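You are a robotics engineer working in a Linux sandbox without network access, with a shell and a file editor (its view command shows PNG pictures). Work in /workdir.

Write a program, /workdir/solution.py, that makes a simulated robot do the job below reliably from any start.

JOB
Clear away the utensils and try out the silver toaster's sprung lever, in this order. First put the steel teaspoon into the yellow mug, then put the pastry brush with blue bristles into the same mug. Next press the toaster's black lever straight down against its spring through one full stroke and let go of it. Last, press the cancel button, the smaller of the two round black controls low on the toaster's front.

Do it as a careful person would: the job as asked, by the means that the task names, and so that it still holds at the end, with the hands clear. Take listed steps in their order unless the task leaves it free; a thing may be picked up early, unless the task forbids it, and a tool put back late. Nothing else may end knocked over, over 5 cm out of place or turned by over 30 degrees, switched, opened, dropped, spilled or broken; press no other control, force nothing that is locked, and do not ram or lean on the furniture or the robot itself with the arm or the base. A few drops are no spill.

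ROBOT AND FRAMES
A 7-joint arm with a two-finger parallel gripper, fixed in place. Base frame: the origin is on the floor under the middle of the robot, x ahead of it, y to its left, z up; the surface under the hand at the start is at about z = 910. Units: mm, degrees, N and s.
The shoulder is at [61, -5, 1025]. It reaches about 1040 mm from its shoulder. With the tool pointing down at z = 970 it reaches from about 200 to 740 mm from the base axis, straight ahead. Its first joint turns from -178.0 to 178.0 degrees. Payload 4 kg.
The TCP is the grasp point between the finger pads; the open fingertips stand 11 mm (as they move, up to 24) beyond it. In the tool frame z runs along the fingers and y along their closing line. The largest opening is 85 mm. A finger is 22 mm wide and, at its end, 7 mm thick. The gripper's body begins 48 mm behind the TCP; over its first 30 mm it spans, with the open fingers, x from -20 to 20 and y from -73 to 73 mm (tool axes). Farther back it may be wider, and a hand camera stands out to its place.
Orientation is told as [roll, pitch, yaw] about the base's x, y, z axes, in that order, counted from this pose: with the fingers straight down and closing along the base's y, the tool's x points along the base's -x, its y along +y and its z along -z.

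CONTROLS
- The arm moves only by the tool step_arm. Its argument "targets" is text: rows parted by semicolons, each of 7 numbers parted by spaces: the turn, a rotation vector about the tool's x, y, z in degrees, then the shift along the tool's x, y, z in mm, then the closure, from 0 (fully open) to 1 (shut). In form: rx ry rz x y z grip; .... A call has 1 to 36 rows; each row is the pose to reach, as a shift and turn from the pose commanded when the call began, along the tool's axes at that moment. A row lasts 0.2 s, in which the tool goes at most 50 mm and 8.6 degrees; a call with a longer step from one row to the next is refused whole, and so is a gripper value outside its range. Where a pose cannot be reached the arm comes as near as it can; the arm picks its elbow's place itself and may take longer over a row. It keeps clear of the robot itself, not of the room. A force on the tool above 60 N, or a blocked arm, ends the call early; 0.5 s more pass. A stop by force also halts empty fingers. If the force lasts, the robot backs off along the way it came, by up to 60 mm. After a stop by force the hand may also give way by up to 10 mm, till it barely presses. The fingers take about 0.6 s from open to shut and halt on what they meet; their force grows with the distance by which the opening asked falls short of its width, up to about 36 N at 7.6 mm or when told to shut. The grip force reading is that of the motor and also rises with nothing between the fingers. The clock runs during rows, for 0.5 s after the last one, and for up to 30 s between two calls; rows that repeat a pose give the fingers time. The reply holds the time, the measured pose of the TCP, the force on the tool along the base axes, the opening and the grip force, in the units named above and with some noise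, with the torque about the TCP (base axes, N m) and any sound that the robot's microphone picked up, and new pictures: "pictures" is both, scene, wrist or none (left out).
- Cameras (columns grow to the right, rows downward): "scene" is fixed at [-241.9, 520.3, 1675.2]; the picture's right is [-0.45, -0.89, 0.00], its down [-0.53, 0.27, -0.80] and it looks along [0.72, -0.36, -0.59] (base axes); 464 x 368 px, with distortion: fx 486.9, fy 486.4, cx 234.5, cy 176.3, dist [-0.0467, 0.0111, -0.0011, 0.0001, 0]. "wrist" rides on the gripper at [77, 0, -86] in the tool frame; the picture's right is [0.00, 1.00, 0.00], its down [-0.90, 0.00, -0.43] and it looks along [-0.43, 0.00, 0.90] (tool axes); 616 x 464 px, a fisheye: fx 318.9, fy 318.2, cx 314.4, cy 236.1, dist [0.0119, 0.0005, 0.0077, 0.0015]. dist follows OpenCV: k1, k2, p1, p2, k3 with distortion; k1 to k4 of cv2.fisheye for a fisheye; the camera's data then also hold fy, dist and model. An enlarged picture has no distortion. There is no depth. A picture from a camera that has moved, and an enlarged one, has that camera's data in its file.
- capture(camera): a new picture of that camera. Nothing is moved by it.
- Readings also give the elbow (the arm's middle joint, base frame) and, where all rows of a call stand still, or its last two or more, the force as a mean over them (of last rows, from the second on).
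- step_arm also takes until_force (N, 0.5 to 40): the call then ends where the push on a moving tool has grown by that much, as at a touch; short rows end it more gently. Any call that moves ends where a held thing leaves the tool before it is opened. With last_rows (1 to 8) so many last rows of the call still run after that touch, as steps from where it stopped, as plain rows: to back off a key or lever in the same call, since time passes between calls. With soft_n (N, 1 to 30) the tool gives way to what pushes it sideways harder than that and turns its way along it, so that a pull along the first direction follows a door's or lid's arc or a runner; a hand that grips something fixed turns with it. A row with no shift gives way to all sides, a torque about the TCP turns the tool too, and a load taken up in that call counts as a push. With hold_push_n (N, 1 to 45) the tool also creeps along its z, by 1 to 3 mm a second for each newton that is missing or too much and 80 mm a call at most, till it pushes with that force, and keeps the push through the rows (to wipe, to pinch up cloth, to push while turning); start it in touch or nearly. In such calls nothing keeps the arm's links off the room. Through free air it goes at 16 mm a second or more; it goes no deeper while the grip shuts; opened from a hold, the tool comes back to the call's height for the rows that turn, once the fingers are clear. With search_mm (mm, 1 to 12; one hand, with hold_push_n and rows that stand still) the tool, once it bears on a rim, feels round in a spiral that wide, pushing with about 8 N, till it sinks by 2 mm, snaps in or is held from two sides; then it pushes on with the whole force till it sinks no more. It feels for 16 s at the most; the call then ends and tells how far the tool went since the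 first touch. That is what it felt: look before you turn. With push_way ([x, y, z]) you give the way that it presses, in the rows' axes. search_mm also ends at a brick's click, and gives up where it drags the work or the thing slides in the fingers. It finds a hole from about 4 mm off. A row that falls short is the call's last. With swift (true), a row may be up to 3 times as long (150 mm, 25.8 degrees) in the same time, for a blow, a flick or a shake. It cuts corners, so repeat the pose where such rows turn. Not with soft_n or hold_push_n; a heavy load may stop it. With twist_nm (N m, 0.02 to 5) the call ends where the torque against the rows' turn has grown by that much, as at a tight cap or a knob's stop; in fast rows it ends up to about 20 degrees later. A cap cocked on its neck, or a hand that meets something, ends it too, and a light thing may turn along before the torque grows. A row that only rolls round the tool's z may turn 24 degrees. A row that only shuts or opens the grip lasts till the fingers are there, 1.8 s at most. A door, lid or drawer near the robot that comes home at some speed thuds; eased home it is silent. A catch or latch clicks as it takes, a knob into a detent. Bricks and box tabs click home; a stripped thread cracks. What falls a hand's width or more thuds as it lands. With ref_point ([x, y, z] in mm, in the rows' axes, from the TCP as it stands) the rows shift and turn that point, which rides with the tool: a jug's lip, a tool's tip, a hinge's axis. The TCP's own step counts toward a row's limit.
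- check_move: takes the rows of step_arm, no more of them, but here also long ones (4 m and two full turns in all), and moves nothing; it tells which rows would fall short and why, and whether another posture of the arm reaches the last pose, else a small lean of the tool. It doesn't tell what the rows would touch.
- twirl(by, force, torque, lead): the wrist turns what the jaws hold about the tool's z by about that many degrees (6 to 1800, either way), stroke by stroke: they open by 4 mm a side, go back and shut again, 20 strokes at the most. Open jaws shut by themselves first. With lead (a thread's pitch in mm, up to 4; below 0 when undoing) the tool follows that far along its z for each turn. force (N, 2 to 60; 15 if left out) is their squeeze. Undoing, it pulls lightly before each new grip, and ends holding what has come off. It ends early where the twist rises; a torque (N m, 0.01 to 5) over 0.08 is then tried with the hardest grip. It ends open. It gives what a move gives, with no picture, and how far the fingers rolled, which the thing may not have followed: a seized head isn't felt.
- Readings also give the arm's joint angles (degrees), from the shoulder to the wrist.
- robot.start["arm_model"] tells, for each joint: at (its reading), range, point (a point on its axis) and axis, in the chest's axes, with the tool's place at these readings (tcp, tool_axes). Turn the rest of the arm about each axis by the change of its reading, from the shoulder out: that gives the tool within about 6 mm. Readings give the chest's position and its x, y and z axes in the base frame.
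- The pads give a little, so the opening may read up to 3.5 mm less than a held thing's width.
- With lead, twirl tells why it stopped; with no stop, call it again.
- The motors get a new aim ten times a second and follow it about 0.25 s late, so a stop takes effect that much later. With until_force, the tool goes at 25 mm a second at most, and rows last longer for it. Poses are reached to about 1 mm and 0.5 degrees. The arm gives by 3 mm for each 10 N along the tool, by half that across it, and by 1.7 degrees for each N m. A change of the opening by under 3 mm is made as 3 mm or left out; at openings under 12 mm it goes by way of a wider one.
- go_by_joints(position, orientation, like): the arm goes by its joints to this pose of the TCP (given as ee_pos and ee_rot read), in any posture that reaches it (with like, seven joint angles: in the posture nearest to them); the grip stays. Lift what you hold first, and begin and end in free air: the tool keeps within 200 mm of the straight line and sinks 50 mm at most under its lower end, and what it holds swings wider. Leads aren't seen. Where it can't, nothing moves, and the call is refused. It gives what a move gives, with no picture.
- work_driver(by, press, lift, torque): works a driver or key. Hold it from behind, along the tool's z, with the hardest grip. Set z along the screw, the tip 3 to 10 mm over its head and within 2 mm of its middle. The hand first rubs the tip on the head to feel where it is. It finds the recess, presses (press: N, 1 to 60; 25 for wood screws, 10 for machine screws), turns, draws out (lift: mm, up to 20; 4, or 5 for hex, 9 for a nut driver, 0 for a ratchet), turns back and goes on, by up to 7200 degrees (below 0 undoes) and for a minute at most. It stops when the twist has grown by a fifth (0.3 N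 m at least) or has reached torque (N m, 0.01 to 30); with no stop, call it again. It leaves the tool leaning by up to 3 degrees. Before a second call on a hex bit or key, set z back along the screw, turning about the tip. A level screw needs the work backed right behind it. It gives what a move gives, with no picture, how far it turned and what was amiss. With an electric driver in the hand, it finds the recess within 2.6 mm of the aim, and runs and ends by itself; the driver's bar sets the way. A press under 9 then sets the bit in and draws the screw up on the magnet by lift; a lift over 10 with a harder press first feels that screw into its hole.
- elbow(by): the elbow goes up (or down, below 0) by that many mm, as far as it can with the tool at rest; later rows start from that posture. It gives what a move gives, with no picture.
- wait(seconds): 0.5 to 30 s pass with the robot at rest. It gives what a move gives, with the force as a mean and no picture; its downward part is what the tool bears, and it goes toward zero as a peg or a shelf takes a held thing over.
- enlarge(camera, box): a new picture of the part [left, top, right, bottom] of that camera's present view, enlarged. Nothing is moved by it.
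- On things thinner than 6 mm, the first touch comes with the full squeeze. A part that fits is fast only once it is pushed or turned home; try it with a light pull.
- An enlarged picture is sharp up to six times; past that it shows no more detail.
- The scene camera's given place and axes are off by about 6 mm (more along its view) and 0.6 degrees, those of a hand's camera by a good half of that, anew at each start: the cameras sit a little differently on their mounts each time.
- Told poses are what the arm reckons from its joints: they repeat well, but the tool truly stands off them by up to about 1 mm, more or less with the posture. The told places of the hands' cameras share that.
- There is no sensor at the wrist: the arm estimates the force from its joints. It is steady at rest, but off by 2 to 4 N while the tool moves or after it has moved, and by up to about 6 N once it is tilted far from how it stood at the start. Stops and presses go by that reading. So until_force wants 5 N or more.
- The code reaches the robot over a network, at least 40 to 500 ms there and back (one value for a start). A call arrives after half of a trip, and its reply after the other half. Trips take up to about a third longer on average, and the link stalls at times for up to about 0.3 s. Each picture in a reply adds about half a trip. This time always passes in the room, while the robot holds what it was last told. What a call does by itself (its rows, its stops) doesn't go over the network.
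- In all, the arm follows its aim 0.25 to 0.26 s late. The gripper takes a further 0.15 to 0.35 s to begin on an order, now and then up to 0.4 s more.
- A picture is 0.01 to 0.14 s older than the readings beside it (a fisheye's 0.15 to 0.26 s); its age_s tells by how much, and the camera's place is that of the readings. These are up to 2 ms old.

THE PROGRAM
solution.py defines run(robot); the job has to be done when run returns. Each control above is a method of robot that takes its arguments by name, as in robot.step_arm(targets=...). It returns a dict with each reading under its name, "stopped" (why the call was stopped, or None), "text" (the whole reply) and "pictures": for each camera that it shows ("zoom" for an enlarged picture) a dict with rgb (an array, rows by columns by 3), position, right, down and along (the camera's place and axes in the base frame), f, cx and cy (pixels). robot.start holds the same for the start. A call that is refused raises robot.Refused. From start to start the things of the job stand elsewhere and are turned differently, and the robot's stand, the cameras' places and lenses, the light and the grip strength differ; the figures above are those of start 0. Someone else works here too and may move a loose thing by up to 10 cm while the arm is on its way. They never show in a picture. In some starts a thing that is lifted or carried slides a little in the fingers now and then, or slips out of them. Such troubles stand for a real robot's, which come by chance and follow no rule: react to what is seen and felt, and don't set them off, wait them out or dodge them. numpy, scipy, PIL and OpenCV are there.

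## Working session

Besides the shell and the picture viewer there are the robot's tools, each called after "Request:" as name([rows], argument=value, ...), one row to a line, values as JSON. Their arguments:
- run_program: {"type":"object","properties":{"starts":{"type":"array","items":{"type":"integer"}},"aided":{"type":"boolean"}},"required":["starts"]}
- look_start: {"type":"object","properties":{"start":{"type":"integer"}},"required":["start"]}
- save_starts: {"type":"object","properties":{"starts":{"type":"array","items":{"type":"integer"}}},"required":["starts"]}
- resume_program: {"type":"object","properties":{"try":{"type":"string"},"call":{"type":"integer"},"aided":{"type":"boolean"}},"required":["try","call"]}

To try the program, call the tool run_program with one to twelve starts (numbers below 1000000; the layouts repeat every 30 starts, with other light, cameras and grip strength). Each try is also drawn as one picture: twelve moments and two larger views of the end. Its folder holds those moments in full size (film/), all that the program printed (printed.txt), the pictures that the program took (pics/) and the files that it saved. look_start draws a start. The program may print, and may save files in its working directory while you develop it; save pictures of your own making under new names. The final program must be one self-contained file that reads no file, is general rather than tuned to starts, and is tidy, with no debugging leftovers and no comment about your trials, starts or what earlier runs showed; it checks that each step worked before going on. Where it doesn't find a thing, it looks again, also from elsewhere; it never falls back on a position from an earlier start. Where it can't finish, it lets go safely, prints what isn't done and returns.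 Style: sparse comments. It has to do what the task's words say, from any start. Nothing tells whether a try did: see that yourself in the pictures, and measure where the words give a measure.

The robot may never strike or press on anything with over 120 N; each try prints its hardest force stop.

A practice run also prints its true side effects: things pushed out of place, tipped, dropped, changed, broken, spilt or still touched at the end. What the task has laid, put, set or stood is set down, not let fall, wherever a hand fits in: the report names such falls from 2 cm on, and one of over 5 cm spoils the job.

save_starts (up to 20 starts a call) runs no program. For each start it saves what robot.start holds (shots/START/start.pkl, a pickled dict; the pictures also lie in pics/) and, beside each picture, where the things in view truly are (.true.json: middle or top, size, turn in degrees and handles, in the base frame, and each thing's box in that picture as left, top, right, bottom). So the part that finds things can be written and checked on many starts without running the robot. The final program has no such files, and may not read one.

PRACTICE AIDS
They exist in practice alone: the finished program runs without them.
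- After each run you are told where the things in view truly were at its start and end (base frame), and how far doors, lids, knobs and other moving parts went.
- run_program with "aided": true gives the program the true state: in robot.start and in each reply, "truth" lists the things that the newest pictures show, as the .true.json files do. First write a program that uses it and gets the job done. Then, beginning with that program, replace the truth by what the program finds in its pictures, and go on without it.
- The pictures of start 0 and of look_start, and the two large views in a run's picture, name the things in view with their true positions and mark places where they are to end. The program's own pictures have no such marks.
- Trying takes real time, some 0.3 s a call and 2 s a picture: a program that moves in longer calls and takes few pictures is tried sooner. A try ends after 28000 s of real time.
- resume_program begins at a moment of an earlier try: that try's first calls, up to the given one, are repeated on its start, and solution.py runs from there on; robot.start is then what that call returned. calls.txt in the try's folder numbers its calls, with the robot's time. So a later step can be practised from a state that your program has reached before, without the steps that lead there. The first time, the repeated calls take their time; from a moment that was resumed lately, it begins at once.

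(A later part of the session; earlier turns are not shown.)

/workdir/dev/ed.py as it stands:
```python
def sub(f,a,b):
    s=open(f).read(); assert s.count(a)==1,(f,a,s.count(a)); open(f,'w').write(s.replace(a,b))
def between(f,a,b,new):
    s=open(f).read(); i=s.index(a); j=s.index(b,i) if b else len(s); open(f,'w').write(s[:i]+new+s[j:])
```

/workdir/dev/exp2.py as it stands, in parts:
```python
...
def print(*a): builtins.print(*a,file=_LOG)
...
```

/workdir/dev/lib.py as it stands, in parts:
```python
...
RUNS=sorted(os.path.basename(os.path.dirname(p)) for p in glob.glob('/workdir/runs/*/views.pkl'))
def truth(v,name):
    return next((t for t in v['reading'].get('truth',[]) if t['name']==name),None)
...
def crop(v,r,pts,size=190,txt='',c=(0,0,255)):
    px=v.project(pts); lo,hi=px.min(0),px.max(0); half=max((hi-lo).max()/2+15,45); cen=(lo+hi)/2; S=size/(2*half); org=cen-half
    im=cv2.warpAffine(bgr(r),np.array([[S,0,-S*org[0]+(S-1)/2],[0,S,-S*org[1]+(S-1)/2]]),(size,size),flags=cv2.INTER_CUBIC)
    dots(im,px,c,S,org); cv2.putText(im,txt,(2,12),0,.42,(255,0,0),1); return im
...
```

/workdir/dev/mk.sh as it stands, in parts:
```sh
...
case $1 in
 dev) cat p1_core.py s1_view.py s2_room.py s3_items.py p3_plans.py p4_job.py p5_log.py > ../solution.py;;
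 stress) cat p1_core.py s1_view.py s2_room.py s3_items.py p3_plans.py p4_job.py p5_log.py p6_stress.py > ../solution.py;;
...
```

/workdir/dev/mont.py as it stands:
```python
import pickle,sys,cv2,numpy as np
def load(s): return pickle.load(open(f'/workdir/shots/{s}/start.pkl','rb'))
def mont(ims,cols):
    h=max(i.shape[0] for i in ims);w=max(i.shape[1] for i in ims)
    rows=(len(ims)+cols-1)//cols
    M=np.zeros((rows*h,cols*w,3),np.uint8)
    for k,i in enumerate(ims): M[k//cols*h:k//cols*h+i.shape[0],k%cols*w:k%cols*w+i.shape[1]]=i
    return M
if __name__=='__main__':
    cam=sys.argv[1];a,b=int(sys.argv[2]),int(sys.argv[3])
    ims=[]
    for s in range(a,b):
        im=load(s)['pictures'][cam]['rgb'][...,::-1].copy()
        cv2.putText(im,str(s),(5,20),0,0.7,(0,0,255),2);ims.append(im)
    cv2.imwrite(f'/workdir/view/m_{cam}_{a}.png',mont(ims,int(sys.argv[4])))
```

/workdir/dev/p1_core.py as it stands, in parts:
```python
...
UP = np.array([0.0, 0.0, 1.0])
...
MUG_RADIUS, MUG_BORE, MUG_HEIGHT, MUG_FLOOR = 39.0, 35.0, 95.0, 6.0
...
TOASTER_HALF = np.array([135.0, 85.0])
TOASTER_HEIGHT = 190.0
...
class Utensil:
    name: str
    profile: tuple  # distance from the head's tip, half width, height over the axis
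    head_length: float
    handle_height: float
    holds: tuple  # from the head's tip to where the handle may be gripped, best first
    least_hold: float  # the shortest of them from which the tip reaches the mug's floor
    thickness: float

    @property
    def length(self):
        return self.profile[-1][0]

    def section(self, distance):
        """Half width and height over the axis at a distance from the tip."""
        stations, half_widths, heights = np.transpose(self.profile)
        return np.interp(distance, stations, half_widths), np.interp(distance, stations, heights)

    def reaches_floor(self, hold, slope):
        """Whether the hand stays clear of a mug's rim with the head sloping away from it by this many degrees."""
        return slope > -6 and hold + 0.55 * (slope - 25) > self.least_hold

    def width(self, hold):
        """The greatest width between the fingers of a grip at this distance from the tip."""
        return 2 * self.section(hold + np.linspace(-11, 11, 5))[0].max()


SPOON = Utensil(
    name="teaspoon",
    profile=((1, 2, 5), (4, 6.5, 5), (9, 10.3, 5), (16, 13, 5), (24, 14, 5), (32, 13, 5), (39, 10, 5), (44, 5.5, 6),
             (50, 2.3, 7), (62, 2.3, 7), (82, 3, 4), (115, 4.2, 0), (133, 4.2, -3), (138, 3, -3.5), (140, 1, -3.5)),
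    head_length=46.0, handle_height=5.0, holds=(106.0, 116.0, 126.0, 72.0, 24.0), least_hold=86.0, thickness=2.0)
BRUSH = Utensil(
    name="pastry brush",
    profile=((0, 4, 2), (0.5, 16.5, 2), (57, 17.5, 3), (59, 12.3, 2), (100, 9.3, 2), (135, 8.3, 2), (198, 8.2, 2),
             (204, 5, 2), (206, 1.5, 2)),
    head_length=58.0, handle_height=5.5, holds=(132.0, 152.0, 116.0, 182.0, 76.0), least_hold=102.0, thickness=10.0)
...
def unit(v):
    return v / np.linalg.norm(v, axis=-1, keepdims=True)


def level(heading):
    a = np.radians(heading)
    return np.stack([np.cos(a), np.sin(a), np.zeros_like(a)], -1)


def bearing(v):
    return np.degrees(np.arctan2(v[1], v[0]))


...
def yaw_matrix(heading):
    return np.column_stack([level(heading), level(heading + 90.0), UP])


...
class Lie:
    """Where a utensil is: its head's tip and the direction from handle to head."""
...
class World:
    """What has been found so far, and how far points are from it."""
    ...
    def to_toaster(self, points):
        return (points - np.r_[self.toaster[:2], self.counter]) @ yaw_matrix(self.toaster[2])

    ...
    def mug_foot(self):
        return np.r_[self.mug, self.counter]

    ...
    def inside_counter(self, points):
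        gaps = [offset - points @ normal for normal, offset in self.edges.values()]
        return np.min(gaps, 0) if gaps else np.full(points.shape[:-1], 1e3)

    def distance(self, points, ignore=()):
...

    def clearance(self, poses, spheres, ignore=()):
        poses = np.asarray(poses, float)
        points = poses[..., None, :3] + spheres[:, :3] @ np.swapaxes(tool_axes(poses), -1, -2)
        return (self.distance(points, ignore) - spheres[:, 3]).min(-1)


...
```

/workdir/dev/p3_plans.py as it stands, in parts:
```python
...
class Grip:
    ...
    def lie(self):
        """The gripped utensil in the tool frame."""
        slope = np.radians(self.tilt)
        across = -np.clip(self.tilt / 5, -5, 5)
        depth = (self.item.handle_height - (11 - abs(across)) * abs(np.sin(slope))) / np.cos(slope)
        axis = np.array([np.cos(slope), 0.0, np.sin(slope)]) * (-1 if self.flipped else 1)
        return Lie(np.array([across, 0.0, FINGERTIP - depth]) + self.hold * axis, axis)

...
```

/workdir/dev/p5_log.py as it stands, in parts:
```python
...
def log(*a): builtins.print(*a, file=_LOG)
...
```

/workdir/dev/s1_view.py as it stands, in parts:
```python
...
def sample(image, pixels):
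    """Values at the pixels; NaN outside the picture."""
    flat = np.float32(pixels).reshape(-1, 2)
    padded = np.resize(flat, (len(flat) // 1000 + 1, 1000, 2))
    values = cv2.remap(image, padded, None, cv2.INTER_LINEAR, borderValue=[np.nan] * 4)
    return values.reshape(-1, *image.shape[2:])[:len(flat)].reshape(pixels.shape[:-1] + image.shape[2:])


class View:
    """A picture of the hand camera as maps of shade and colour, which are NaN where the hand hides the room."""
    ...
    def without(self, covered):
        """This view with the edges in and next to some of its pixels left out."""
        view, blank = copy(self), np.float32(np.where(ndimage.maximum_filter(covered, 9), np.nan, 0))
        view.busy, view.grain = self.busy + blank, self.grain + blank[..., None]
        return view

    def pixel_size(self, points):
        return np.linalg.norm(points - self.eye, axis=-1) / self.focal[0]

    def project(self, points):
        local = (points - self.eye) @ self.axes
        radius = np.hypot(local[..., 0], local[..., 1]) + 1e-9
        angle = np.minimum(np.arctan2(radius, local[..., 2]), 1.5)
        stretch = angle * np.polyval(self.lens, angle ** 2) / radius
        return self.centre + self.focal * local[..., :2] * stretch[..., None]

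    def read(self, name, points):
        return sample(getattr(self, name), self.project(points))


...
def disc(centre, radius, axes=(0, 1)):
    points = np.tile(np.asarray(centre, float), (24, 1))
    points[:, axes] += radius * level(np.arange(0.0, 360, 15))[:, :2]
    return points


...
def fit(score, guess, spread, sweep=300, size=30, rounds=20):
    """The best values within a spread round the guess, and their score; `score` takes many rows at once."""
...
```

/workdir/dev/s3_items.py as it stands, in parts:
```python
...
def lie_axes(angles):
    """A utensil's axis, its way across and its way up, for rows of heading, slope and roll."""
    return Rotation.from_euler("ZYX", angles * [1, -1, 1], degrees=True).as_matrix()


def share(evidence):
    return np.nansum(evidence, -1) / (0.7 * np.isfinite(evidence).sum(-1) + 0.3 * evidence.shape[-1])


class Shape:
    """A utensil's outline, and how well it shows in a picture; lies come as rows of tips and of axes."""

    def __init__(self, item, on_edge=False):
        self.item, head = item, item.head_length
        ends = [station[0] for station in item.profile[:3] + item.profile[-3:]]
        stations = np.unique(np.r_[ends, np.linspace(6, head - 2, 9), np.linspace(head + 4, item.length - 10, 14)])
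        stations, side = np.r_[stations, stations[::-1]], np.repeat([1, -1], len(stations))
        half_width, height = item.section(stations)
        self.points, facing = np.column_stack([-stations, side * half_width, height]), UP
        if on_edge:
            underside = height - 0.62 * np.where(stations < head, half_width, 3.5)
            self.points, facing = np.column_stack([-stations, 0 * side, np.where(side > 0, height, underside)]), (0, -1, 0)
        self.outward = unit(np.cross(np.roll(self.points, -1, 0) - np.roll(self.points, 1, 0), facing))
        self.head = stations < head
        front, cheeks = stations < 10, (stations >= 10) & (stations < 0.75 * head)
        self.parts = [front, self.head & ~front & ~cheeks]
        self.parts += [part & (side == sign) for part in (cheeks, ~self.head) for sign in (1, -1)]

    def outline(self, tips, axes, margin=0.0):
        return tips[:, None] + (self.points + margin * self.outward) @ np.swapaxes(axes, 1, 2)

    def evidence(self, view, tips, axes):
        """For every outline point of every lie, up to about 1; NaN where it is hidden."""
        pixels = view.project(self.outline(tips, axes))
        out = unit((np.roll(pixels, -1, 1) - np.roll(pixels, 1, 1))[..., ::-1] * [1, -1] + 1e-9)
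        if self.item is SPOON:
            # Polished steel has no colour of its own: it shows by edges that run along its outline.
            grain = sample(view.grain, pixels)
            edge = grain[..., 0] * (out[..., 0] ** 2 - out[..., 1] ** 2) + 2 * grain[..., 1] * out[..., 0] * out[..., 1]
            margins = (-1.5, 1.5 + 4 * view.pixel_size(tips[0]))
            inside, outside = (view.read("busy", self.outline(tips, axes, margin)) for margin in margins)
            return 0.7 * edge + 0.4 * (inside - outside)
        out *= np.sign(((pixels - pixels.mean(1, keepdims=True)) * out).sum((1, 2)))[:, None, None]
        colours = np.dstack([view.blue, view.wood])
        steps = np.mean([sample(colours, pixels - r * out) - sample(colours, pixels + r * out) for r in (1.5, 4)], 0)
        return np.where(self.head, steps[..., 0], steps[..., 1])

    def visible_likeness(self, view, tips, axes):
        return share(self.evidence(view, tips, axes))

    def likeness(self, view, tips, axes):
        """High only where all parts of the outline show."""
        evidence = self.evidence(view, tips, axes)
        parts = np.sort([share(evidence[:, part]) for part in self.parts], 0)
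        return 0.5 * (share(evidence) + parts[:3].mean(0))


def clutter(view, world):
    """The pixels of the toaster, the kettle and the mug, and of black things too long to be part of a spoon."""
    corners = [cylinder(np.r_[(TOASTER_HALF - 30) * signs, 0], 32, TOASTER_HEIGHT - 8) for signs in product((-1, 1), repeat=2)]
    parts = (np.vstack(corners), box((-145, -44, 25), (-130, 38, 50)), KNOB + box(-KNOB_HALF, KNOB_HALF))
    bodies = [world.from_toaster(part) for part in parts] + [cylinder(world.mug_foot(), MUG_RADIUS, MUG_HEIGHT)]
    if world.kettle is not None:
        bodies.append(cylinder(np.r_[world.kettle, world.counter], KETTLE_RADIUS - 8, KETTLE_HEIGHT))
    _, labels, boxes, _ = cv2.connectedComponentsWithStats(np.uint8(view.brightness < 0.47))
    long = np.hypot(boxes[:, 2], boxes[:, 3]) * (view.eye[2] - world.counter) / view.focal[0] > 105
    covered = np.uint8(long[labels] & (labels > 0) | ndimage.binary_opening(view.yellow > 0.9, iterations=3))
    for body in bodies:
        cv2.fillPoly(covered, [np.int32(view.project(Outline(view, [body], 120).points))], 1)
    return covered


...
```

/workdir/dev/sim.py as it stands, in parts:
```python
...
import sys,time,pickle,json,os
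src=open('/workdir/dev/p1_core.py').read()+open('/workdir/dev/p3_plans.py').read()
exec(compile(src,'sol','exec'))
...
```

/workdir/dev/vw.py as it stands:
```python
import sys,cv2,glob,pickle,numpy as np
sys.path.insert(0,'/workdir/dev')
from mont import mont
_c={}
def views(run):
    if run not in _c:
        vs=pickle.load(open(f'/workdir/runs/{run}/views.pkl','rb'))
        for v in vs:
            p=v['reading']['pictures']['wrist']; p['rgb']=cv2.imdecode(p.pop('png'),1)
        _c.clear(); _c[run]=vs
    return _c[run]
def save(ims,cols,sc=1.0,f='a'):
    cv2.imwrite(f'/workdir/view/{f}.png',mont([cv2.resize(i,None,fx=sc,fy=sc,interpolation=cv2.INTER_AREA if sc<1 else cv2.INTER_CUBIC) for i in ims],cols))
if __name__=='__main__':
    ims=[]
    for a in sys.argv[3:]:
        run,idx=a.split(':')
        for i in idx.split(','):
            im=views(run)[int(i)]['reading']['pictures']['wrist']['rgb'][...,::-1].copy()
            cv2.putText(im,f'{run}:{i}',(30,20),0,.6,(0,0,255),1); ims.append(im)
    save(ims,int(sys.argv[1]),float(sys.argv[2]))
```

View /workdir/view/a.png

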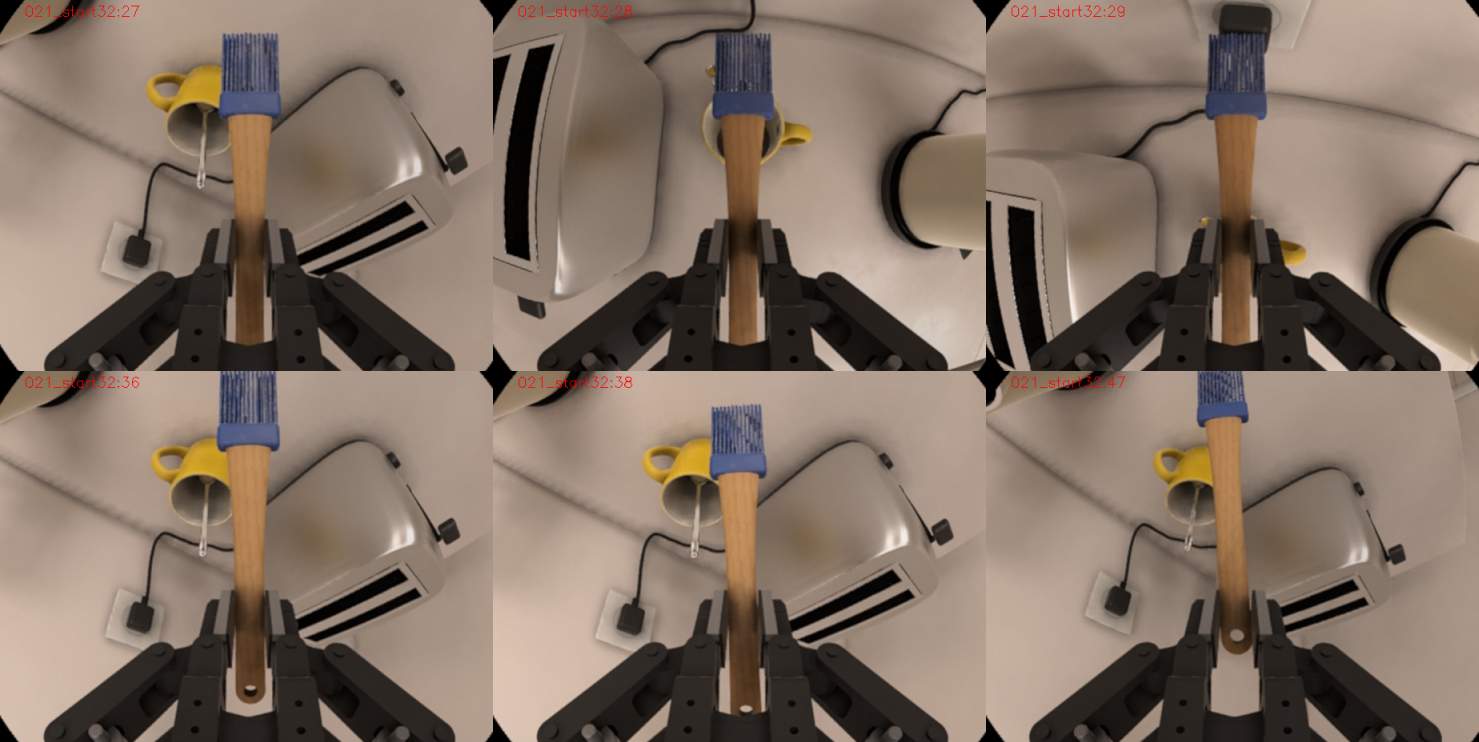

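```bash
cd /workdir/dev; sed -n '166,200p' ../runs/021_start32/log.txt | cut -c1-420; python - <<'E'
from lib import *
vs=run_views('021_start32')
for i,v in enumerate(vs):
    t=truth(v,'toaster')
    if t and i>20: print(i,t['centre'],t['yaw'],end=' | ')
print(vs[36]['world']['edges'], vs[36]['world']['kettle'])
E
```

```text
> put_in_mug 
  reach  -> Plan(0.7 (220, -25, -55)) t=305.6 [561.4, 59.8, 1185.4] [-140, -25, 0] F=[-1, 0, 0] w=17.3 q=[-1, 12, 4, 73, -18, 77, -134]   [0.9s]
  look 36 put_in_mug t=306.7 w=17.3 tea=[661.0, 70.0, 980.0],-142.0,65 mug=[646.0, 40.0, 957.0],-87.0,0 held c=[39.0, -0.0, 42.0] h=[4.0, -0.0, 26.0] tilt=50 z=[1048.0, 1213.0]
  find_held  -> Lie([134.5, -1.7, 81.8] yaw -0.7 z 0.39) q=0.66 [0.1s]
  find_mug 0.3 -> None q=0.28 [0.1s]
> find_mug_again 
  reach  -> Plan(0.3 None) t=316.1 [551.2, 49.6, 1124.2] [5, 25, 0] F=[0, -1, 2] w=17.3 q=[-10, 8, -18, 90, 4, 58, -4]   [0.5s]
  look 37 views_around t=317.2 w=17.3 tea=[661.0, 70.0, 980.0],-142.0,65 mug=[646.0, 40.0, 957.0],-87.0,0 held c=[39.0, -1.0, 42.0] h=[4.0, 0.0, 26.0] tilt=0 z=[1097.0, 1109.0]
  find_mug 0.3 -> None q=0.21 [0.1s]
  short [681.4, 61.1, 1124.5, 5.1, 25.0, 0.0] t=320.7 [665.5, 62.7, 1120.0] [5, 22, 0] F=[-23, 0, 1] w=17.3 q=[-3, 26, -16, 64, 9, 68, -6]   elbow [243.0, -16.0, 1403.1] z of: [190.0, -200.0] chest position: [-0.7, -0.1, 1024.9] chest axes: [[1.0, 0.0, 0.0008], [0.0, 1.0, 0.0], [-0.0008, 0.0, 1.0]]
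  reach raised Interrupted the arm fell short
  find_mug_again raised Interrupted the arm fell short
  put_in_mug raised Interrupted the arm fell short
> recover 
  short [665.5, 62.7, 1150.0, 5.3, 22.1, 0.2] t=323.5 [673.8, 63.0, 1156.7] [5, 24, 0] F=[-15, 0, 2] w=16.8 q=[-3, 26, -16, 58, 9, 72, -6]   elbow [244.0, -15.0, 1403.0] z of: [180.0, -200.0] chest position: [-0.6, -0.1, 1024.9] chest axes: [[1.0, 0.0, 0.0006], [0.0, 1.0, 0.0], [-0.0006, 0.0, 1.0]]
> put_in_mug 
  reach  -> Plan(0.7 (220, -25, -55)) t=334.3 [563.4, 60.5, 1182.9] [-140, -25, 0] F=[0, -1, -1] w=17.3 q=[-1, 13, 4, 72, -18, 78, -134]   [0.8s]
  look 38 put_in_mug t=335.4 w=17.3 tea=[661.0, 70.0, 980.0],-142.0,65 mug=[646.0, 40.0, 957.0],-87.0,0 held c=[26.0, -2.0, 45.0] h=[-6.0, -0.0, 23.0] tilt=61 z=[1038.0, 1224.0]
  find_held  -> Lie([109.7, -4.5, 104.5] yaw -2.0 z 0.57) q=0.62 [0.1s]
  find_mug 0.3 -> None q=0.31 [0.1s]
> find_mug_again 
  reach  -> Plan(0.3 None) t=345.0 [552.4, 49.5, 1123.8] [5, 25, 0] F=[1, -1, 1] w=17.3 q=[-8, 8, -16, 89, 4, 58, -3]   [0.5s]
  look 39 views_around t=346.1 w=17.3 tea=[661.0, 70.0, 980.0],-142.0,65 mug=[646.0, 40.0, 957.0],-87.0,0 held c=[26.0, -2.0, 45.0] h=[-6.0, -0.0, 22.0] tilt=11 z=[1068.0, 1120.0]
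  find_mug 0.3 -> None q=0.20 [0.1s]
  reach  -> Plan(0.3 None) t=349.5 [672.6, 63.5, 1125.6] [5, 25, 0] F=[-19, 0, 2] w=16.8 q=[-4, 26, -17, 64, 10, 67, -7]   [0.6s]
  look 40 views_around t=350.6 w=16.8 tea=[661.0, 70.0, 980.0],-142.0,65 mug=[646.0, 40.0, 957.0],-87.0,0 held c=[26.0, 0.0, 45.0] h=[-6.0, -0.0, 23.0] tilt=11 z=[1069.0, 1121.0]
  find_mug 0.3 -> None q=0.15 [0.1s]
  short [600.1, 177.4, 1141.5, 16.5, 10.0, 0.0] t=354.6 [612.5, 167.5, 1140.4] [15, 12, -1] F=[8, -9, 1] w=20.9 q=[9, 30, -18, 51, 12, 89, -8]   elbow [269.9, 27.9, 1388.1]  of: [180.0, -200.0] chest position: [0.2, -0.3, 1024.7] chest axes: [[1.0, 0.0, -0.0002], [0.0, 1.0, 0.0003], [0.0002, -0.0003, 1.0]]
  reach raised Interrupted the arm fell short
  find_mug_again raised Interrupted the arm fell short
  put_in_mug raised Interrupted the arm fell short
> recover 
  open_to 32.6 -> None t=358.3 [608.4, 175.5, 1140.9] [15, 12, -1] F=[1, -1, 0] w=32.9 q=[9, 30, -19, 51, 11, 89, -7]   [0.0s]
> search pastry brush
> stands_in_mug pastry brush 1
21 [602.0, 250.0, 1005.0] -90.0 | 22 [602.0, 250.0, 1005.0] -90.0 | 23 [602.0, 250.0, 1005.0] -90.0 | 24 [602.0, 250.0, 1005.0] -90.0 | 25 [602.0, 250.0, 1005.0] -90.0 | 26 [602.0, 250.0, 1005.0] -90.0 | 27 [602.0, 250.0, 1005.0] -90.0 | 28 [602.0, 250.0, 1005.0] -90.0 | 29 [602.0, 250.0, 1005.0] -90.0 | 30 [601.0, 248.0, 1005.0] -91.0 | 31 [601.0, 248.0, 1005.0] -91.0 | 32 [601.0, 248.0, 1005.0] -91.0 | 33 [601.0, 248.0, 1005.0] -91.0 | 34 [601.0, 248.0, 1005.0] -91.0 | 35 [601.0, 248.0, 1005.0] -91.0 | 36 [601.0, 248.0, 1005.0] -91.0 | 37 [601.0, 248.0, 1005.0] -91.0 | 38 [601.0, 248.0, 1005.0] -91.0 | 39 [601.0, 248.0, 1005.0] -91.0 | 40 [601.0, 248.0, 1005.0] -91.0 | 41 [601.0, 248.0, 1005.0] -91.0 | 42 [601.0, 248.0, 1005.0] -91.0 | 43 [601.0, 248.0, 1005.0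] -91.0 | 44 [601.0, 248.0, 1005.0] -91.0 | 45 [601.0, 248.0, 1005.0] -91.0 | 46 [601.0, 248.0, 1005.0] -91.0 | 47 [601.0, 248.0, 1005.0] -91.0 | 48 [601.0, 248.0, 1005.0] -91.0 | 49 [601.0, 248.0, 1005.0] -91.0 | 50 [601.0, 248.0, 1005.0] -91.0 | 51 [601.0, 248.0, 1005.0] -91.0 | 52 [601.0, 248.0, 1005.0] -91.0 | 53 [601.0, 248.0, 1005.0] -91.0 | 54 [601.0, 248.0, 1005.0] -91.0 | 55 [601.0, 248.0, 1005.0] -91.0 | 56 [601.0, 248.0, 1005.0] -91.0 | 57 [601.0, 248.0, 1005.0] -91.0 | 58 [601.0, 248.0, 1005.0] -91.0 | 59 [601.0, 248.0, 1005.0] -91.0 | 60 [601.0, 248.0, 1005.0] -91.0 | 61 [601.0, 248.0, 1005.0] -91.0 | 62 [601.0, 248.0, 1005.0] -91.0 | 63 [601.0, 248.0, 1005.0] -91.0 | 64 [601.0, 248.0, 1005.0] -91.0 | 65 [601.0, 248.0, 1005.0] -91.0 | 66 [601.0, 248.0, 1005.0] -91.0 | 67 [601.0, 248.0, 1005.0] -91.0 | 68 [601.0, 248.0, 1005.0] -91.0 | 69 [601.0, 248.0, 1005.0] -91.0 | 70 [601.0, 248.0, 1005.0] -91.0 | 71 [601.0, 248.0, 1005.0] -91.0 | {'back': (array([ 1., -0.,  0.]), np.float64(835.0842858785492)), 'left': (array([0., 1., 0.]), np.float64(602.3315642382603)), 'front': (array([-1.,  0.,  0.]), np.float64(-239.08428587854942)), 'right': (array([-0., -1.,  0.]), np.float64(455.07039065251064))} [ 607.5 -230.1]
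```

```bash
cd /workdir/dev; cat > epi.py <<'E'
"""episodes: consecutive search views with the truth"""
from lib import *
import re
def build(run):
    vs=run_views(run); L=open(f'/workdir/runs/{run}/log.txt').read().splitlines()
    eps=[]; cur=None
    for l in L:
        if l.startswith('> search'): cur=dict(run=run,item=l.split(None,2)[2].strip(),idx=[]); eps.append(cur)
        elif l.startswith('> ') and l.split()[1] not in('stands_in_mug','unwind','find_mug_again','edge_out'): cur=None
        elif cur is not None and l.startswith('  look '): cur['idx'].append(int(l.split()[1]))
    out=[]
    for e in eps:
        if not e['idx'] or 'world' not in vs[0]: continue
        e['views']=[]
        for i in e['idx'][:8]:
            v=dict(vs[i]); r=dict(v['reading']); p=dict(r['pictures']['wrist']); p['png']=cv2.imencode('.png',p.pop('rgb'))[1]; r['pictures']={'wrist':p}; v['reading']=r; e['views'].append(v)
        e['world']=vs[min(e['idx'][-1]+1,len(vs)-1)]['world']
        out.append(e)
    return out
def episodes(pat=''):
    os.makedirs('/workdir/epi',exist_ok=True)
    for run in RUNS:
        if run<'014' or not re.match(pat,run): continue
        f=f'/workdir/epi/{run}.pkl'
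        if not os.path.exists(f): pickle.dump(build(run),open(f,'wb'))
        for e in pickle.load(open(f,'rb')):
            for v in e['views']:
                p=v['reading']['pictures']['wrist']; p['rgb']=cv2.imdecode(p.pop('png'),1)
            e['item']=SPOON if e['item']==SPOON.name else BRUSH
            w=World(); w.__dict__.update(e['world']); w.lying={}; w.in_mug={k:Lie(*e['world']['in_mug'][k.name]) for k in (SPOON,BRUSH) if k.name in e['world']['in_mug'] and k is not e['item']}; e['w']=w
            t=next((truth(v,e['item'].name) for v in e['views'][::-1] if truth(v,e['item'].name)),None); e['t']=t
            e['kind']='?'
            if t:
                c=np.array(t['centre']); lo,hi=np.array(t['foot_top_z'])-910; d=np.linalg.norm(c[:2]-w.mug)
                e['kind']='in' if d<60 and 2<lo<25 and hi>110 else 'flat' if lo<4 and hi<32 else 'top' if abs(lo-190)<6 and hi<222 else 'lean'
                e['lo'],e['hi'],e['d']=lo,hi,d
            yield e
if __name__=='__main__':
    from collections import Counter
    C=Counter()
    for e in episodes():
        C[e['item'].name,e['kind']]+=1
        if e['kind'] in('lean','?'): print(e['run'],e['item'].name[:3],e['idx'][:8],e['kind'],*[round(e.get(k,0)) for k in('lo','hi','d')])
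    print(C)
E
python epi.py
```

```text
016_start24 tea [14, 15] lean 2 138 19
016_start26 tea [18, 19] lean 2 135 19
016_start27 tea [16, 17] lean 2 136 19
020_start31 tea [62, 63] lean 86 112 19
020_start31 tea [65, 66] lean 86 112 19
020_start31 tea [69, 70] lean 86 112 19
020_start31 tea [73, 74] lean 85 111 20
020_start31 pas [82, 83, 84, 85, 86, 87, 88, 89] lean -11 41 64
020_start31 pas [92, 93, 94, 95, 96, 97] lean -11 41 64
020_start31 pas [100, 101, 102, 103, 104, 105] lean -11 41 64
020_start31 pas [108, 109, 110, 111, 112, 113, 114, 115] lean -11 41 64
020_start31 pas [129, 130, 131, 132, 133, 134, 135, 136] lean -11 41 64
020_start44 tea [11, 12, 13, 14] lean 75 117 35
020_start44 tea [16, 17, 18, 19] lean 75 117 35
020_start44 tea [21, 22, 23, 24] lean 75 117 35
020_start44 tea [26, 27, 28, 29] lean 75 117 35
020_start44 pas [48, 49] lean 92 106 14
020_start44 pas [51, 52] lean 92 106 14
020_start44 pas [54, 55] lean 92 106 14
020_start44 pas [57, 58] lean 92 106 14
020_start52 tea [22, 23] lean 84 109 15
020_start52 tea [26, 27] lean 84 109 15
020_start52 tea [30, 31] lean 84 109 15
020_start52 tea [34, 35] lean 84 109 15
020_start52 pas [39, 40, 41, 42, 43, 44, 45, 46] lean -10 40 585
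020_start52 pas [57, 58, 59, 60, 61, 62, 63, 64] lean -10 40 585
021_start30 tea [14, 15] lean 0 139 18
021_start57 tea [19, 20] lean 2 137 18
Counter({('teaspoon', 'flat'): 27, ('pastry brush', 'in'): 21, ('teaspoon', 'in'): 20, ('teaspoon', 'lean'): 17, ('pastry brush', 'flat'): 11, ('pastry brush', 'lean'): 11, ('pastry brush', 'top'): 7})
```

```bash
cd /workdir/dev; sed -i "s/'in' if d<60 and 2<lo<25 and hi>110/'in' if d<60 and lo<25 and hi>128/" epi.py; python vw.py 4 0.62 020_start31:63,83,86,90 020_start44:12,13,49,52 020_start52:23,39,40,58
```

```text
(no output)
```

View /workdir/view/a.png

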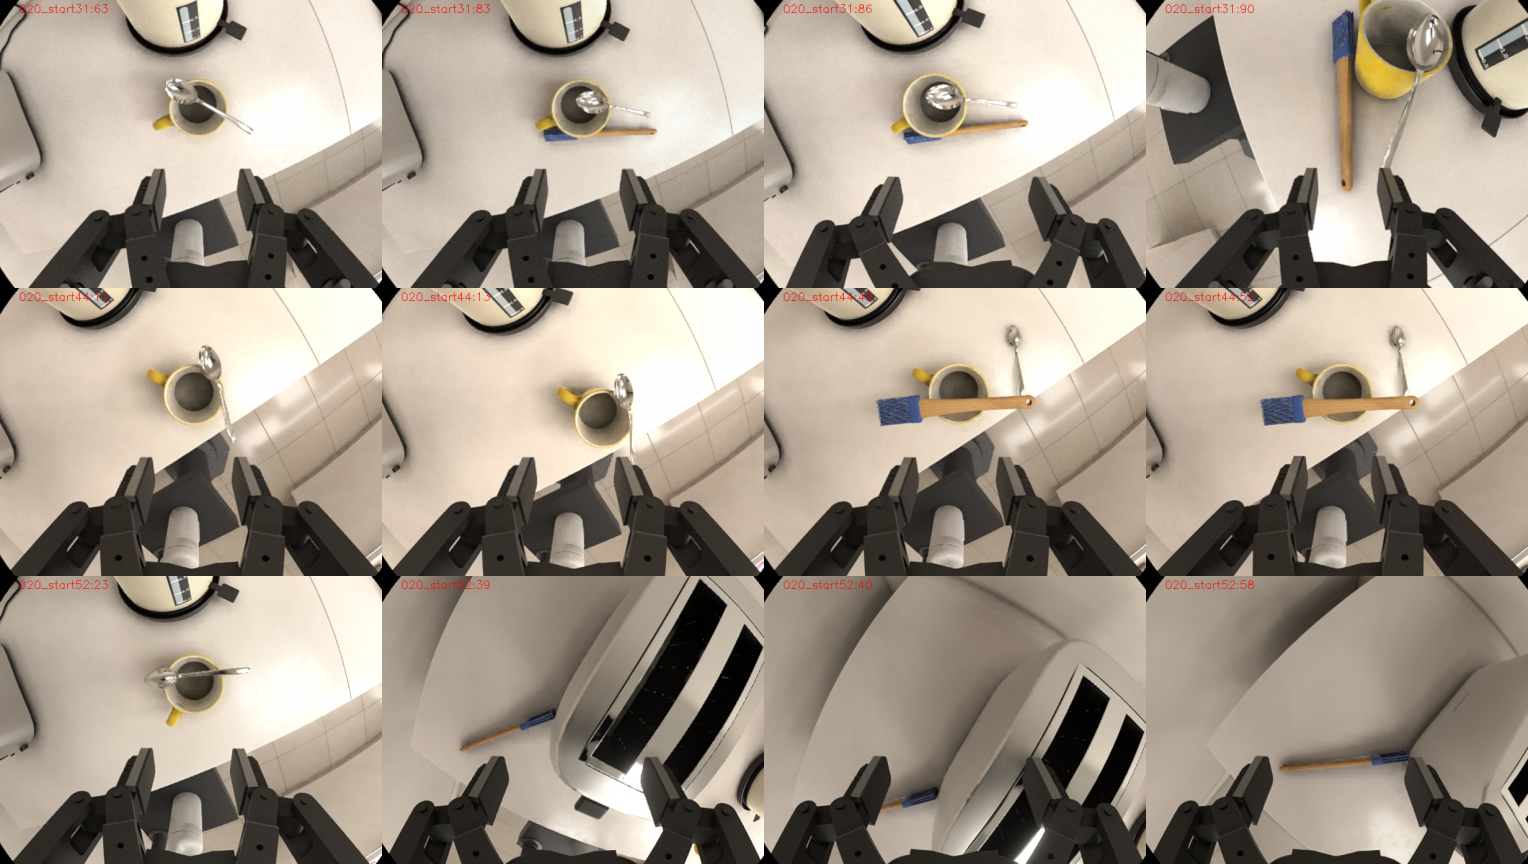

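```bash
cd /workdir/dev; mkdir -p old2; cp p1_core.py s1_view.py s2_room.py s3_items.py p3_plans.py p4_job.py old2/
python - <<'E'
from ed import *
f='s3_items.py'
between(f,'class Shape:','def clutter','''class Shape:
    """A utensil's outline, and how well it shows in pictures; lies come as rows of tips and of axes."""

    def __init__(self, item):
        self.item, head = item, item.head_length
        ends = [station[0] for station in item.profile[:3] + item.profile[-3:]]
        stations = np.unique(np.r_[ends, np.linspace(6, head - 2, 9), np.linspace(head + 4, item.length - 10, 14)])
        stations, self.side = np.r_[stations, stations[::-1]], np.repeat([1, -1], len(stations))
        self.stations, self.head = stations, stations < head
        self.half_width, self.height = item.section(stations)
        self.underside = item.thickness / 2 + item.hollow * self.half_width * self.head
        front, cheeks = stations < 10, (stations >= 10) & (stations < 0.75 * head)
        self.parts = [front, self.head & ~front & ~cheeks]
        self.parts += [part & (self.side == sign) for part in (cheeks, ~self.head) for sign in (1, -1)]
        butt = stations > (head + item.length) / 2
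        self.thirds = [self.head, ~self.head & ~butt, butt]

    def outline(self, view, tips, axes):
        """The points at which rays from the eye graze the oval cross-sections."""
        eye = (view.eye - tips)[:, None] @ axes
        across, up = self.side * (eye[..., 2] - self.height), -self.side * eye[..., 1]
        bulge = np.where(up > 0, self.item.thickness / 2, self.underside)
        reach = np.hypot(across * self.half_width, up * bulge) + 1e-9
        local = np.broadcast_arrays(-self.stations, across * self.half_width ** 2 / reach, self.height + up * bulge ** 2 / reach)
        return tips[:, None] + np.stack(local, -1) @ np.swapaxes(axes, 1, 2)

    def evidence(self, view, points):
        """For every outline point of every lie, up to about 1; NaN where it is hidden."""
        pixels = view.project(points)
        out = unit((np.roll(pixels, -1, 1) - np.roll(pixels, 1, 1))[..., ::-1] * [1, -1] + 1e-9)
        out *= np.sign(((pixels - pixels.mean(1, keepdims=True)) * out).sum((1, 2)))[:, None, None]
        if self.item is SPOON:
            # Polished steel has no colour of its own: it shows by edges that run along its outline.
            grain, margin = sample(view.grain, pixels), 1.5 / view.pixel_size(points[:, :1, None])
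            edge = grain[..., 0] * (out[..., 0] ** 2 - out[..., 1] ** 2) + 2 * grain[..., 1] * out[..., 0] * out[..., 1]
            return 0.7 * edge + 0.4 * (sample(view.busy, pixels - margin * out) - sample(view.busy, pixels + (margin + 4) * out))
        colours = np.dstack([view.blue, view.wood])
        steps = np.mean([sample(colours, pixels - r * out) - sample(colours, pixels + r * out) for r in (1.5, 4)], 0)
        return np.where(self.head, steps[..., 0], steps[..., 1])

    def likeness(self, view, tips, axes):
        """High only where all parts of the outline show."""
        evidence = self.evidence(view, self.outline(view, tips, axes))
        parts = np.sort([share(evidence[:, part]) for part in self.parts], 0)
        return 0.5 * (share(evidence) + parts[:3].mean(0))

    def seen(self, view, world, tips, axes):
        points = self.outline(view, tips, axes)
        return np.where(world.hides(view.eye, points), np.nan, self.evidence(view, points))

    def agreement(self, views, world, tips, axes):
        """High only where no picture and no third of the utensil speaks against a lie."""
        evidence = np.array([self.seen(view, world, tips, axes) for view in views])
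        shown, evidence = np.isfinite(evidence), np.nan_to_num(evidence)
        overall = evidence.sum((0, 2)) / (0.7 * shown.sum((0, 2)) + 0.6 * len(self.stations))
        each = np.where(shown.mean(2) > 0.3, evidence.sum(2) / (shown.sum(2) + 3), overall)
        thirds = [evidence[..., third].sum((0, 2)) / (shown[..., third].sum((0, 2)) + 4) for third in self.thirds]
        return (overall + each.min(0) + np.min(thirds, 0)) / 3


''')
f='p1_core.py'
sub(f,'''    thickness: float
''','''    thickness: float
    hollow: float = 0.0  # depth of the head as a share of its half width
''')
sub(f,'least_hold=86.0, thickness=2.0)','least_hold=86.0, thickness=2.0,\n    hollow=0.5)')
sub(f,'''((0, 4, 2), (0.5, 16.5, 2), (57, 17.5, 3), (59, 12.3, 2), (100, 9.3, 2), (135, 8.3, 2), (198, 8.2, 2),
             (204, 5, 2), (206, 1.5, 2))''','''((0, 4, 0), (0.5, 16.5, 0), (57, 17.5, 0), (59, 12.3, 0), (100, 9.3, 0), (135, 8.3, 0), (198, 8.2, 0),
             (204, 5, 0), (206, 1.5, 0))''')
sub(f,'''    def clearance(self, poses''','''    def hides(self, eye, points):
        """Whether the mug or the toaster stands between the eye and the points."""
        def way_up(height):
            below = np.maximum(self.counter + height - points[..., 2:], 0)
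            return (eye - points) * below / np.maximum(eye[2] - points[..., 2:], below + 1e-6) + 1e-9

        start, way = points[..., :2] - self.mug, way_up(MUG_HEIGHT)[..., :2]
        part = np.clip(-(start * way).sum(-1) / (way * way).sum(-1), 0, 1)[..., None]
        first, nearest, last = (np.linalg.norm(start + share * way, axis=-1) for share in (0, part, 1))
        by_mug = (nearest < MUG_RADIUS) & (np.maximum(first, last) > MUG_BORE) & (points[..., 2] < self.counter + MUG_HEIGHT)
        start, way = self.to_toaster(points), way_up(TOASTER_HEIGHT - 4) @ yaw_matrix(self.toaster[2])
        near, far = ((sign * np.sign(way[..., :2]) * (TOASTER_HALF - 5) - start[..., :2]) / way[..., :2] for sign in (-1, 1))
        return by_mug | (near.max(-1).clip(0) < far.min(-1).clip(None, 1)) & (start[..., 2] < TOASTER_HEIGHT - 4)

    def clearance(self, poses''')
E
cat > /tmp/new.py <<'E'
def fit_lie(measure, item, guess, spread, sweep=1500, rounds=20):
    """The lie near a guess (middle, heading, slope, roll) that a measure rates best, and that rating."""
    def frames(values):
        axes = lie_axes(values[:, 3:])
        return values[:, :3] + item.length / 2 * axes[:, :, 0], axes

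    values, quality = fit(lambda values: measure(*frames(values)), guess, np.maximum(spread, 1e-3), sweep, rounds=rounds)
    return quality, values

def known_lines(view, world):
    lines = np.uint8(ndimage.binary_opening(view.yellow > 0.9, iterations=3))
    foot=world.mug_foot()
    for radius, height in ((MUG_RADIUS - 1, MUG_HEIGHT), (MUG_BORE, MUG_HEIGHT), (MUG_BORE - 3, MUG_FLOOR)):
        cv2.polylines(lines, [np.int32(view.project(disc(foot + height * UP, radius)).round())], True, 1)
    return lines

def fit_standing(measure, world):
    def frames(values):
        tips = values[:, 1:2] * level(values[:, 0] + values[:, 2]) + MUG_FLOOR * UP
        down = unit(tips - values[:, 3:4] * level(values[:, 0]) - MUG_HEIGHT * UP)
        return world.mug_foot() + tips, lie_axes(np.column_stack([bearing(down.T), np.degrees(np.arcsin(down[:, 2])), values[:, 4]]))
    values, quality = fit(lambda values: measure(*frames(values)), (0, 16, 180, 25, 0), (190, 16, 110, 10, 180), 8000, 50, 30)
    tips, axes = frames(values[None])
    return quality, Lie(tips[0], axes[0, :, 0],True)
E
cat > t16.py <<'E'
from epi import *
exec(open('/tmp/new.py').read())
R={}
for e in episodes():
    w,item=e['w'],e['item']
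    if e['views'][0]['tag'][-1]!='stands_in_mug' or len(e['views'])<2: continue
    V=[View(v['reading'],v['mount']) for v in e['views'][:2]]; V=[v.without(known_lines(v,w)) for v in V]; S=Shape(item)
    t0=time.time(); q,l=fit_standing(lambda t,a:S.agreement(V,w,t,a),w)
    R.setdefault((item.name,e['kind']),[]).append(round(float(q),2))
for k,v in R.items(): print(k,sorted(v))
print(time.time()-t0)
E
python t16.py
```

```text
('teaspoon', 'in') [0.26, 0.45, 0.46, 0.47, 0.48, 0.48, 0.48, 0.49, 0.49, 0.5, 0.5, 0.51, 0.52, 0.53, 0.53, 0.53, 0.54, 0.54, 0.54, 0.58]
('pastry brush', 'in') [0.32, 0.37, 0.38, 0.39, 0.39, 0.41, 0.42, 0.43, 0.43, 0.43, 0.44, 0.44, 0.45, 0.46, 0.46, 0.48, 0.49, 0.52, 0.52, 0.54, 0.6]
('teaspoon', 'flat') [0.08, 0.08, 0.13]
('teaspoon', 'lean') [0.07, 0.08, 0.09, 0.12, 0.32, 0.35, 0.36, 0.36, 0.4, 0.41, 0.42, 0.46, 0.46]
('pastry brush', 'lean') [0.01, 0.01, 0.01, 0.01, 0.02, 0.13, 0.15, 0.15, 0.17]
('pastry brush', 'flat') [0.01, 0.01, 0.02, 0.03, 0.03, 0.03]
0.5118098258972168
```

```bash
cd /workdir/dev; cat >> /tmp/new.py <<'E'

def likely_lines(item, views, world, near):
    """Middles and directions of straight streaks in the space round a place on which the pictures agree."""
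    step, draw = 5.0, np.random.default_rng(0)
    corner = np.r_[near[:2] - 190, world.counter + 4]
    grid = corner + step * np.moveaxis(np.indices((77, 77, 60)), 0, -1)
    maps = [view.busy if item is SPOON else np.fmax(view.wood, view.blue) for view in views]
    values = np.array([np.where(world.hides(view.eye, grid), np.nan, sample(image, view.project(grid))) for view, image in zip(views, maps)])
    solid = np.nan_to_num(np.fmin.reduce(values)) * (np.isfinite(values).sum(0) > 1) * (world.inside_counter(grid) > 0)
    cells = np.argwhere(solid > 0.45)
    cells = cells[world.distance(corner + step * cells, ("mouth", item.name)) > 0]
    if len(cells) < 10:
        return []
    first, second = cells[draw.integers(len(cells), size=(2, 20000))]
    apart = step * np.linalg.norm(first - second, axis=1) / item.length
    first, second = (part[(apart > 0.3) & (apart < 1)][:3000] for part in (first, second))
    span = int(item.length / step)
    ways = unit(second - first)
    lines = (first + second)[:, None] / 2 + np.arange(-span, span + 1)[:, None] * ways[:, None]
    streaks = ndimage.uniform_filter1d(ndimage.map_coordinates(solid, np.moveaxis(lines, 2, 0), order=1), span, mode="constant")
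    middles, found = corner + step * lines[np.arange(len(lines)), streaks.argmax(1)], []
    for i in np.argsort(-streaks.max(1)):
        if all(np.linalg.norm(middles[i] - m) + 80 * np.linalg.norm(np.cross(ways[i], w)) > 30 for m, w in found):
            found.append((middles[i], ways[i]))
            if len(found) == 3:
                break
    return found
E
cat > t17.py <<'E'
from epi import *
exec(open('/tmp/new.py').read())
ims=[]
for e in episodes(sys.argv[1]):
    w,item=e['w'],e['item']
    if e['kind'] not in sys.argv[2] or len(e['views'])<2: continue
    vs=e['views'][:3]
    V=[View(v['reading'],v['mount']) for v in vs]; V=[v.without(known_lines(v,w)) for v in V]; S=Shape(item)
    m=lambda t,a:S.agreement(V,w,t,a); c=np.array(e['t']['centre'])
    t0=time.time(); ls=likely_lines(item,V,w,c+[40,-30,0]); t1=time.time()
    F=[fit_lie(m,item,np.r_[mid,bearing(s*way),np.degrees(np.arcsin(s*way[2])),0],(10,10,10,7,9,180),2000,40) for mid,way in ls for s in(1,-1)]
    qs,l=fit_standing(m,w)
    rays=[unit(c-v.eye) for v in V]; par=max(np.degrees(np.arccos(np.clip(a@b,-1,1))) for a in rays for b in rays)
    if not F: print(e['run'],e['idx'][0],'none'); continue
    q,val=max(F,key=lambda f:f[0])
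    print(e['run'],e['idx'][0],item.name[:3],e['kind'],f'par{par:.0f} stand {qs:.2f} free',np.round([f[0] for f in F],2).tolist(),'err',(val[:3]-c).round(),val[3:].round(),f'{t1-t0:.1f} {time.time()-t1:.1f}')
    ax=lie_axes(val[None,3:]); 
    for v,r in list(zip(V,vs))[:2]: ims.append(crop(v,r['reading'],S.outline(v,val[None,:3]+item.length/2*ax[:,:,0],ax)[0],150,f"{e['idx'][0]} {q:.2f}"))
save(ims,10)
E
python t17.py 020 lean
```

```text
020_start31 62 tea lean par7 stand 0.36 free [0.37, 0.41, 0.27, 0.35, 0.43, 0.39] err [  3.  -1. -30.] [-121.  -75.   88.] 0.2 1.6
020_start31 65 tea lean par48 stand 0.32 free [0.53, 0.55, 0.55, 0.52, 0.43, 0.43] err [-104.  -59.   44.] [96.  1. 95.] 0.2 1.6
020_start31 69 tea lean par27 stand 0.41 free [0.39, 0.41, 0.34, 0.32, 0.52, 0.52] err [  22. -229.  -21.] [185.  -2. 123.] 0.2 1.6
020_start31 73 tea lean par21 stand 0.40 free [0.38, 0.32, 0.32, 0.37, 0.37, 0.28] err [ 96. -97. -39.] [-29. -69.  23.] 0.2 1.7
020_start31 82 pas lean par14 stand 0.01 free [0.73, 0.14, 0.15, 0.74, 0.09, 0.6] err [-0. -0. -0.] [ 68.   7. 125.] 0.3 2.6
020_start31 92 pas lean par24 stand 0.01 free [0.16, 0.8, 0.79, 0.18, 0.12, 0.7] err [-1. -0. -4.] [ 68.   6. 133.] 0.3 2.6
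020_start31 100 pas lean par24 stand 0.01 free [0.17, 0.79, 0.19, 0.78, 0.1, 0.6] err [-0.  2. -5.] [ 68.   3. 131.] 0.3 2.7
020_start31 108 pas lean par24 stand 0.01 free [0.16, 0.79, 0.19, 0.8, 0.1, 0.62] err [-0. -0.  1.] [ 68.   6. 131.] 0.3 2.6
020_start31 129 pas lean par24 stand 0.01 free [0.81, 0.17, 0.78, 0.19, 0.12, 0.68] err [-1. -1. -2.] [ 68.   6. 129.] 0.3 2.6
020_start44 11 tea lean par15 stand 0.13 free [0.29, 0.31, 0.35, 0.43, 0.35, 0.34] err [203.  35. -19.] [-22. -55. 131.] 0.2 2.4
020_start44 16 tea lean par50 stand 0.09 free [0.61, 0.68, 0.35, 0.33, 0.31, 0.26] err [-66.  92. -93.] [ 96.  -6. 103.] 0.2 2.3
020_start44 21 tea lean par49 stand 0.10 free [0.68, 0.66, 0.33, 0.37, 0.31, 0.29] err [-67. 100. -96.] [ 94.  -7. 102.] 0.2 2.3
020_start44 26 tea lean par49 stand 0.10 free [0.64, 0.68, 0.33, 0.3, 0.29, 0.21] err [-66.  95. -96.] [ 94.  -3. 102.] 0.2 2.4
020_start44 48 pas lean par8 stand 0.17 free [0.16, 0.1, 0.15, 0.1, 0.12, 0.18] err [ 33.  60. -15.] [ 66. -46.   4.] 0.2 1.8
020_start44 51 pas lean par24 stand 0.15 free [0.16, 0.14, 0.17, 0.24, 0.15, 0.13] err [-22. -37.   0.] [56. 33. 42.] 0.2 1.7
020_start44 54 pas lean par23 stand 0.15 free [0.19, 0.16, 0.16, 0.13, 0.12, 0.14] err [-29. -46. -10.] [  58.   38. -130.] 0.2 1.7
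020_start44 57 pas lean par23 stand 0.13 free [0.16, 0.14, 0.16, 0.14, 0.11, 0.15] err [-28. -47.  -4.] [59. 40. 65.] 0.2 1.7
020_start52 22 tea lean par3 stand 0.46 free [0.39, 0.38, 0.41, 0.44, 0.41, 0.41] err [ 83. -30. -39.] [-179.   81. -172.] 0.1 1.5
020_start52 26 tea lean par47 stand 0.35 free [0.47, 0.48, 0.41, 0.41, 0.41, 0.38] err [100. -47. -55.] [-64. -37.  89.] 0.2 1.5
020_start52 30 tea lean par43 stand 0.42 free [0.3, 0.31, 0.43, 0.37, 0.34, 0.34] err [ 82. -34.  25.] [-138.   72.  163.] 0.1 1.6
020_start52 34 tea lean par47 stand 0.36 free [0.39, 0.32, 0.33, 0.37, 0.43, 0.36] err [ 82. -42. -11.] [ 111.   49. -126.] 0.2 1.6
020_start52 39 pas lean par29 stand 0.00 free [0.21, 0.75, 0.18, 0.69, 0.61, 0.25] err [-1. -0. -3.] [-38.   7.  98.] 0.2 2.3
020_start52 57 pas lean par31 stand 0.00 free [0.23, 0.81, 0.2, 0.78, 0.63, 0.28] err [-0. -1.  2.] [-39.   6.  85.] 0.2 2.4
```

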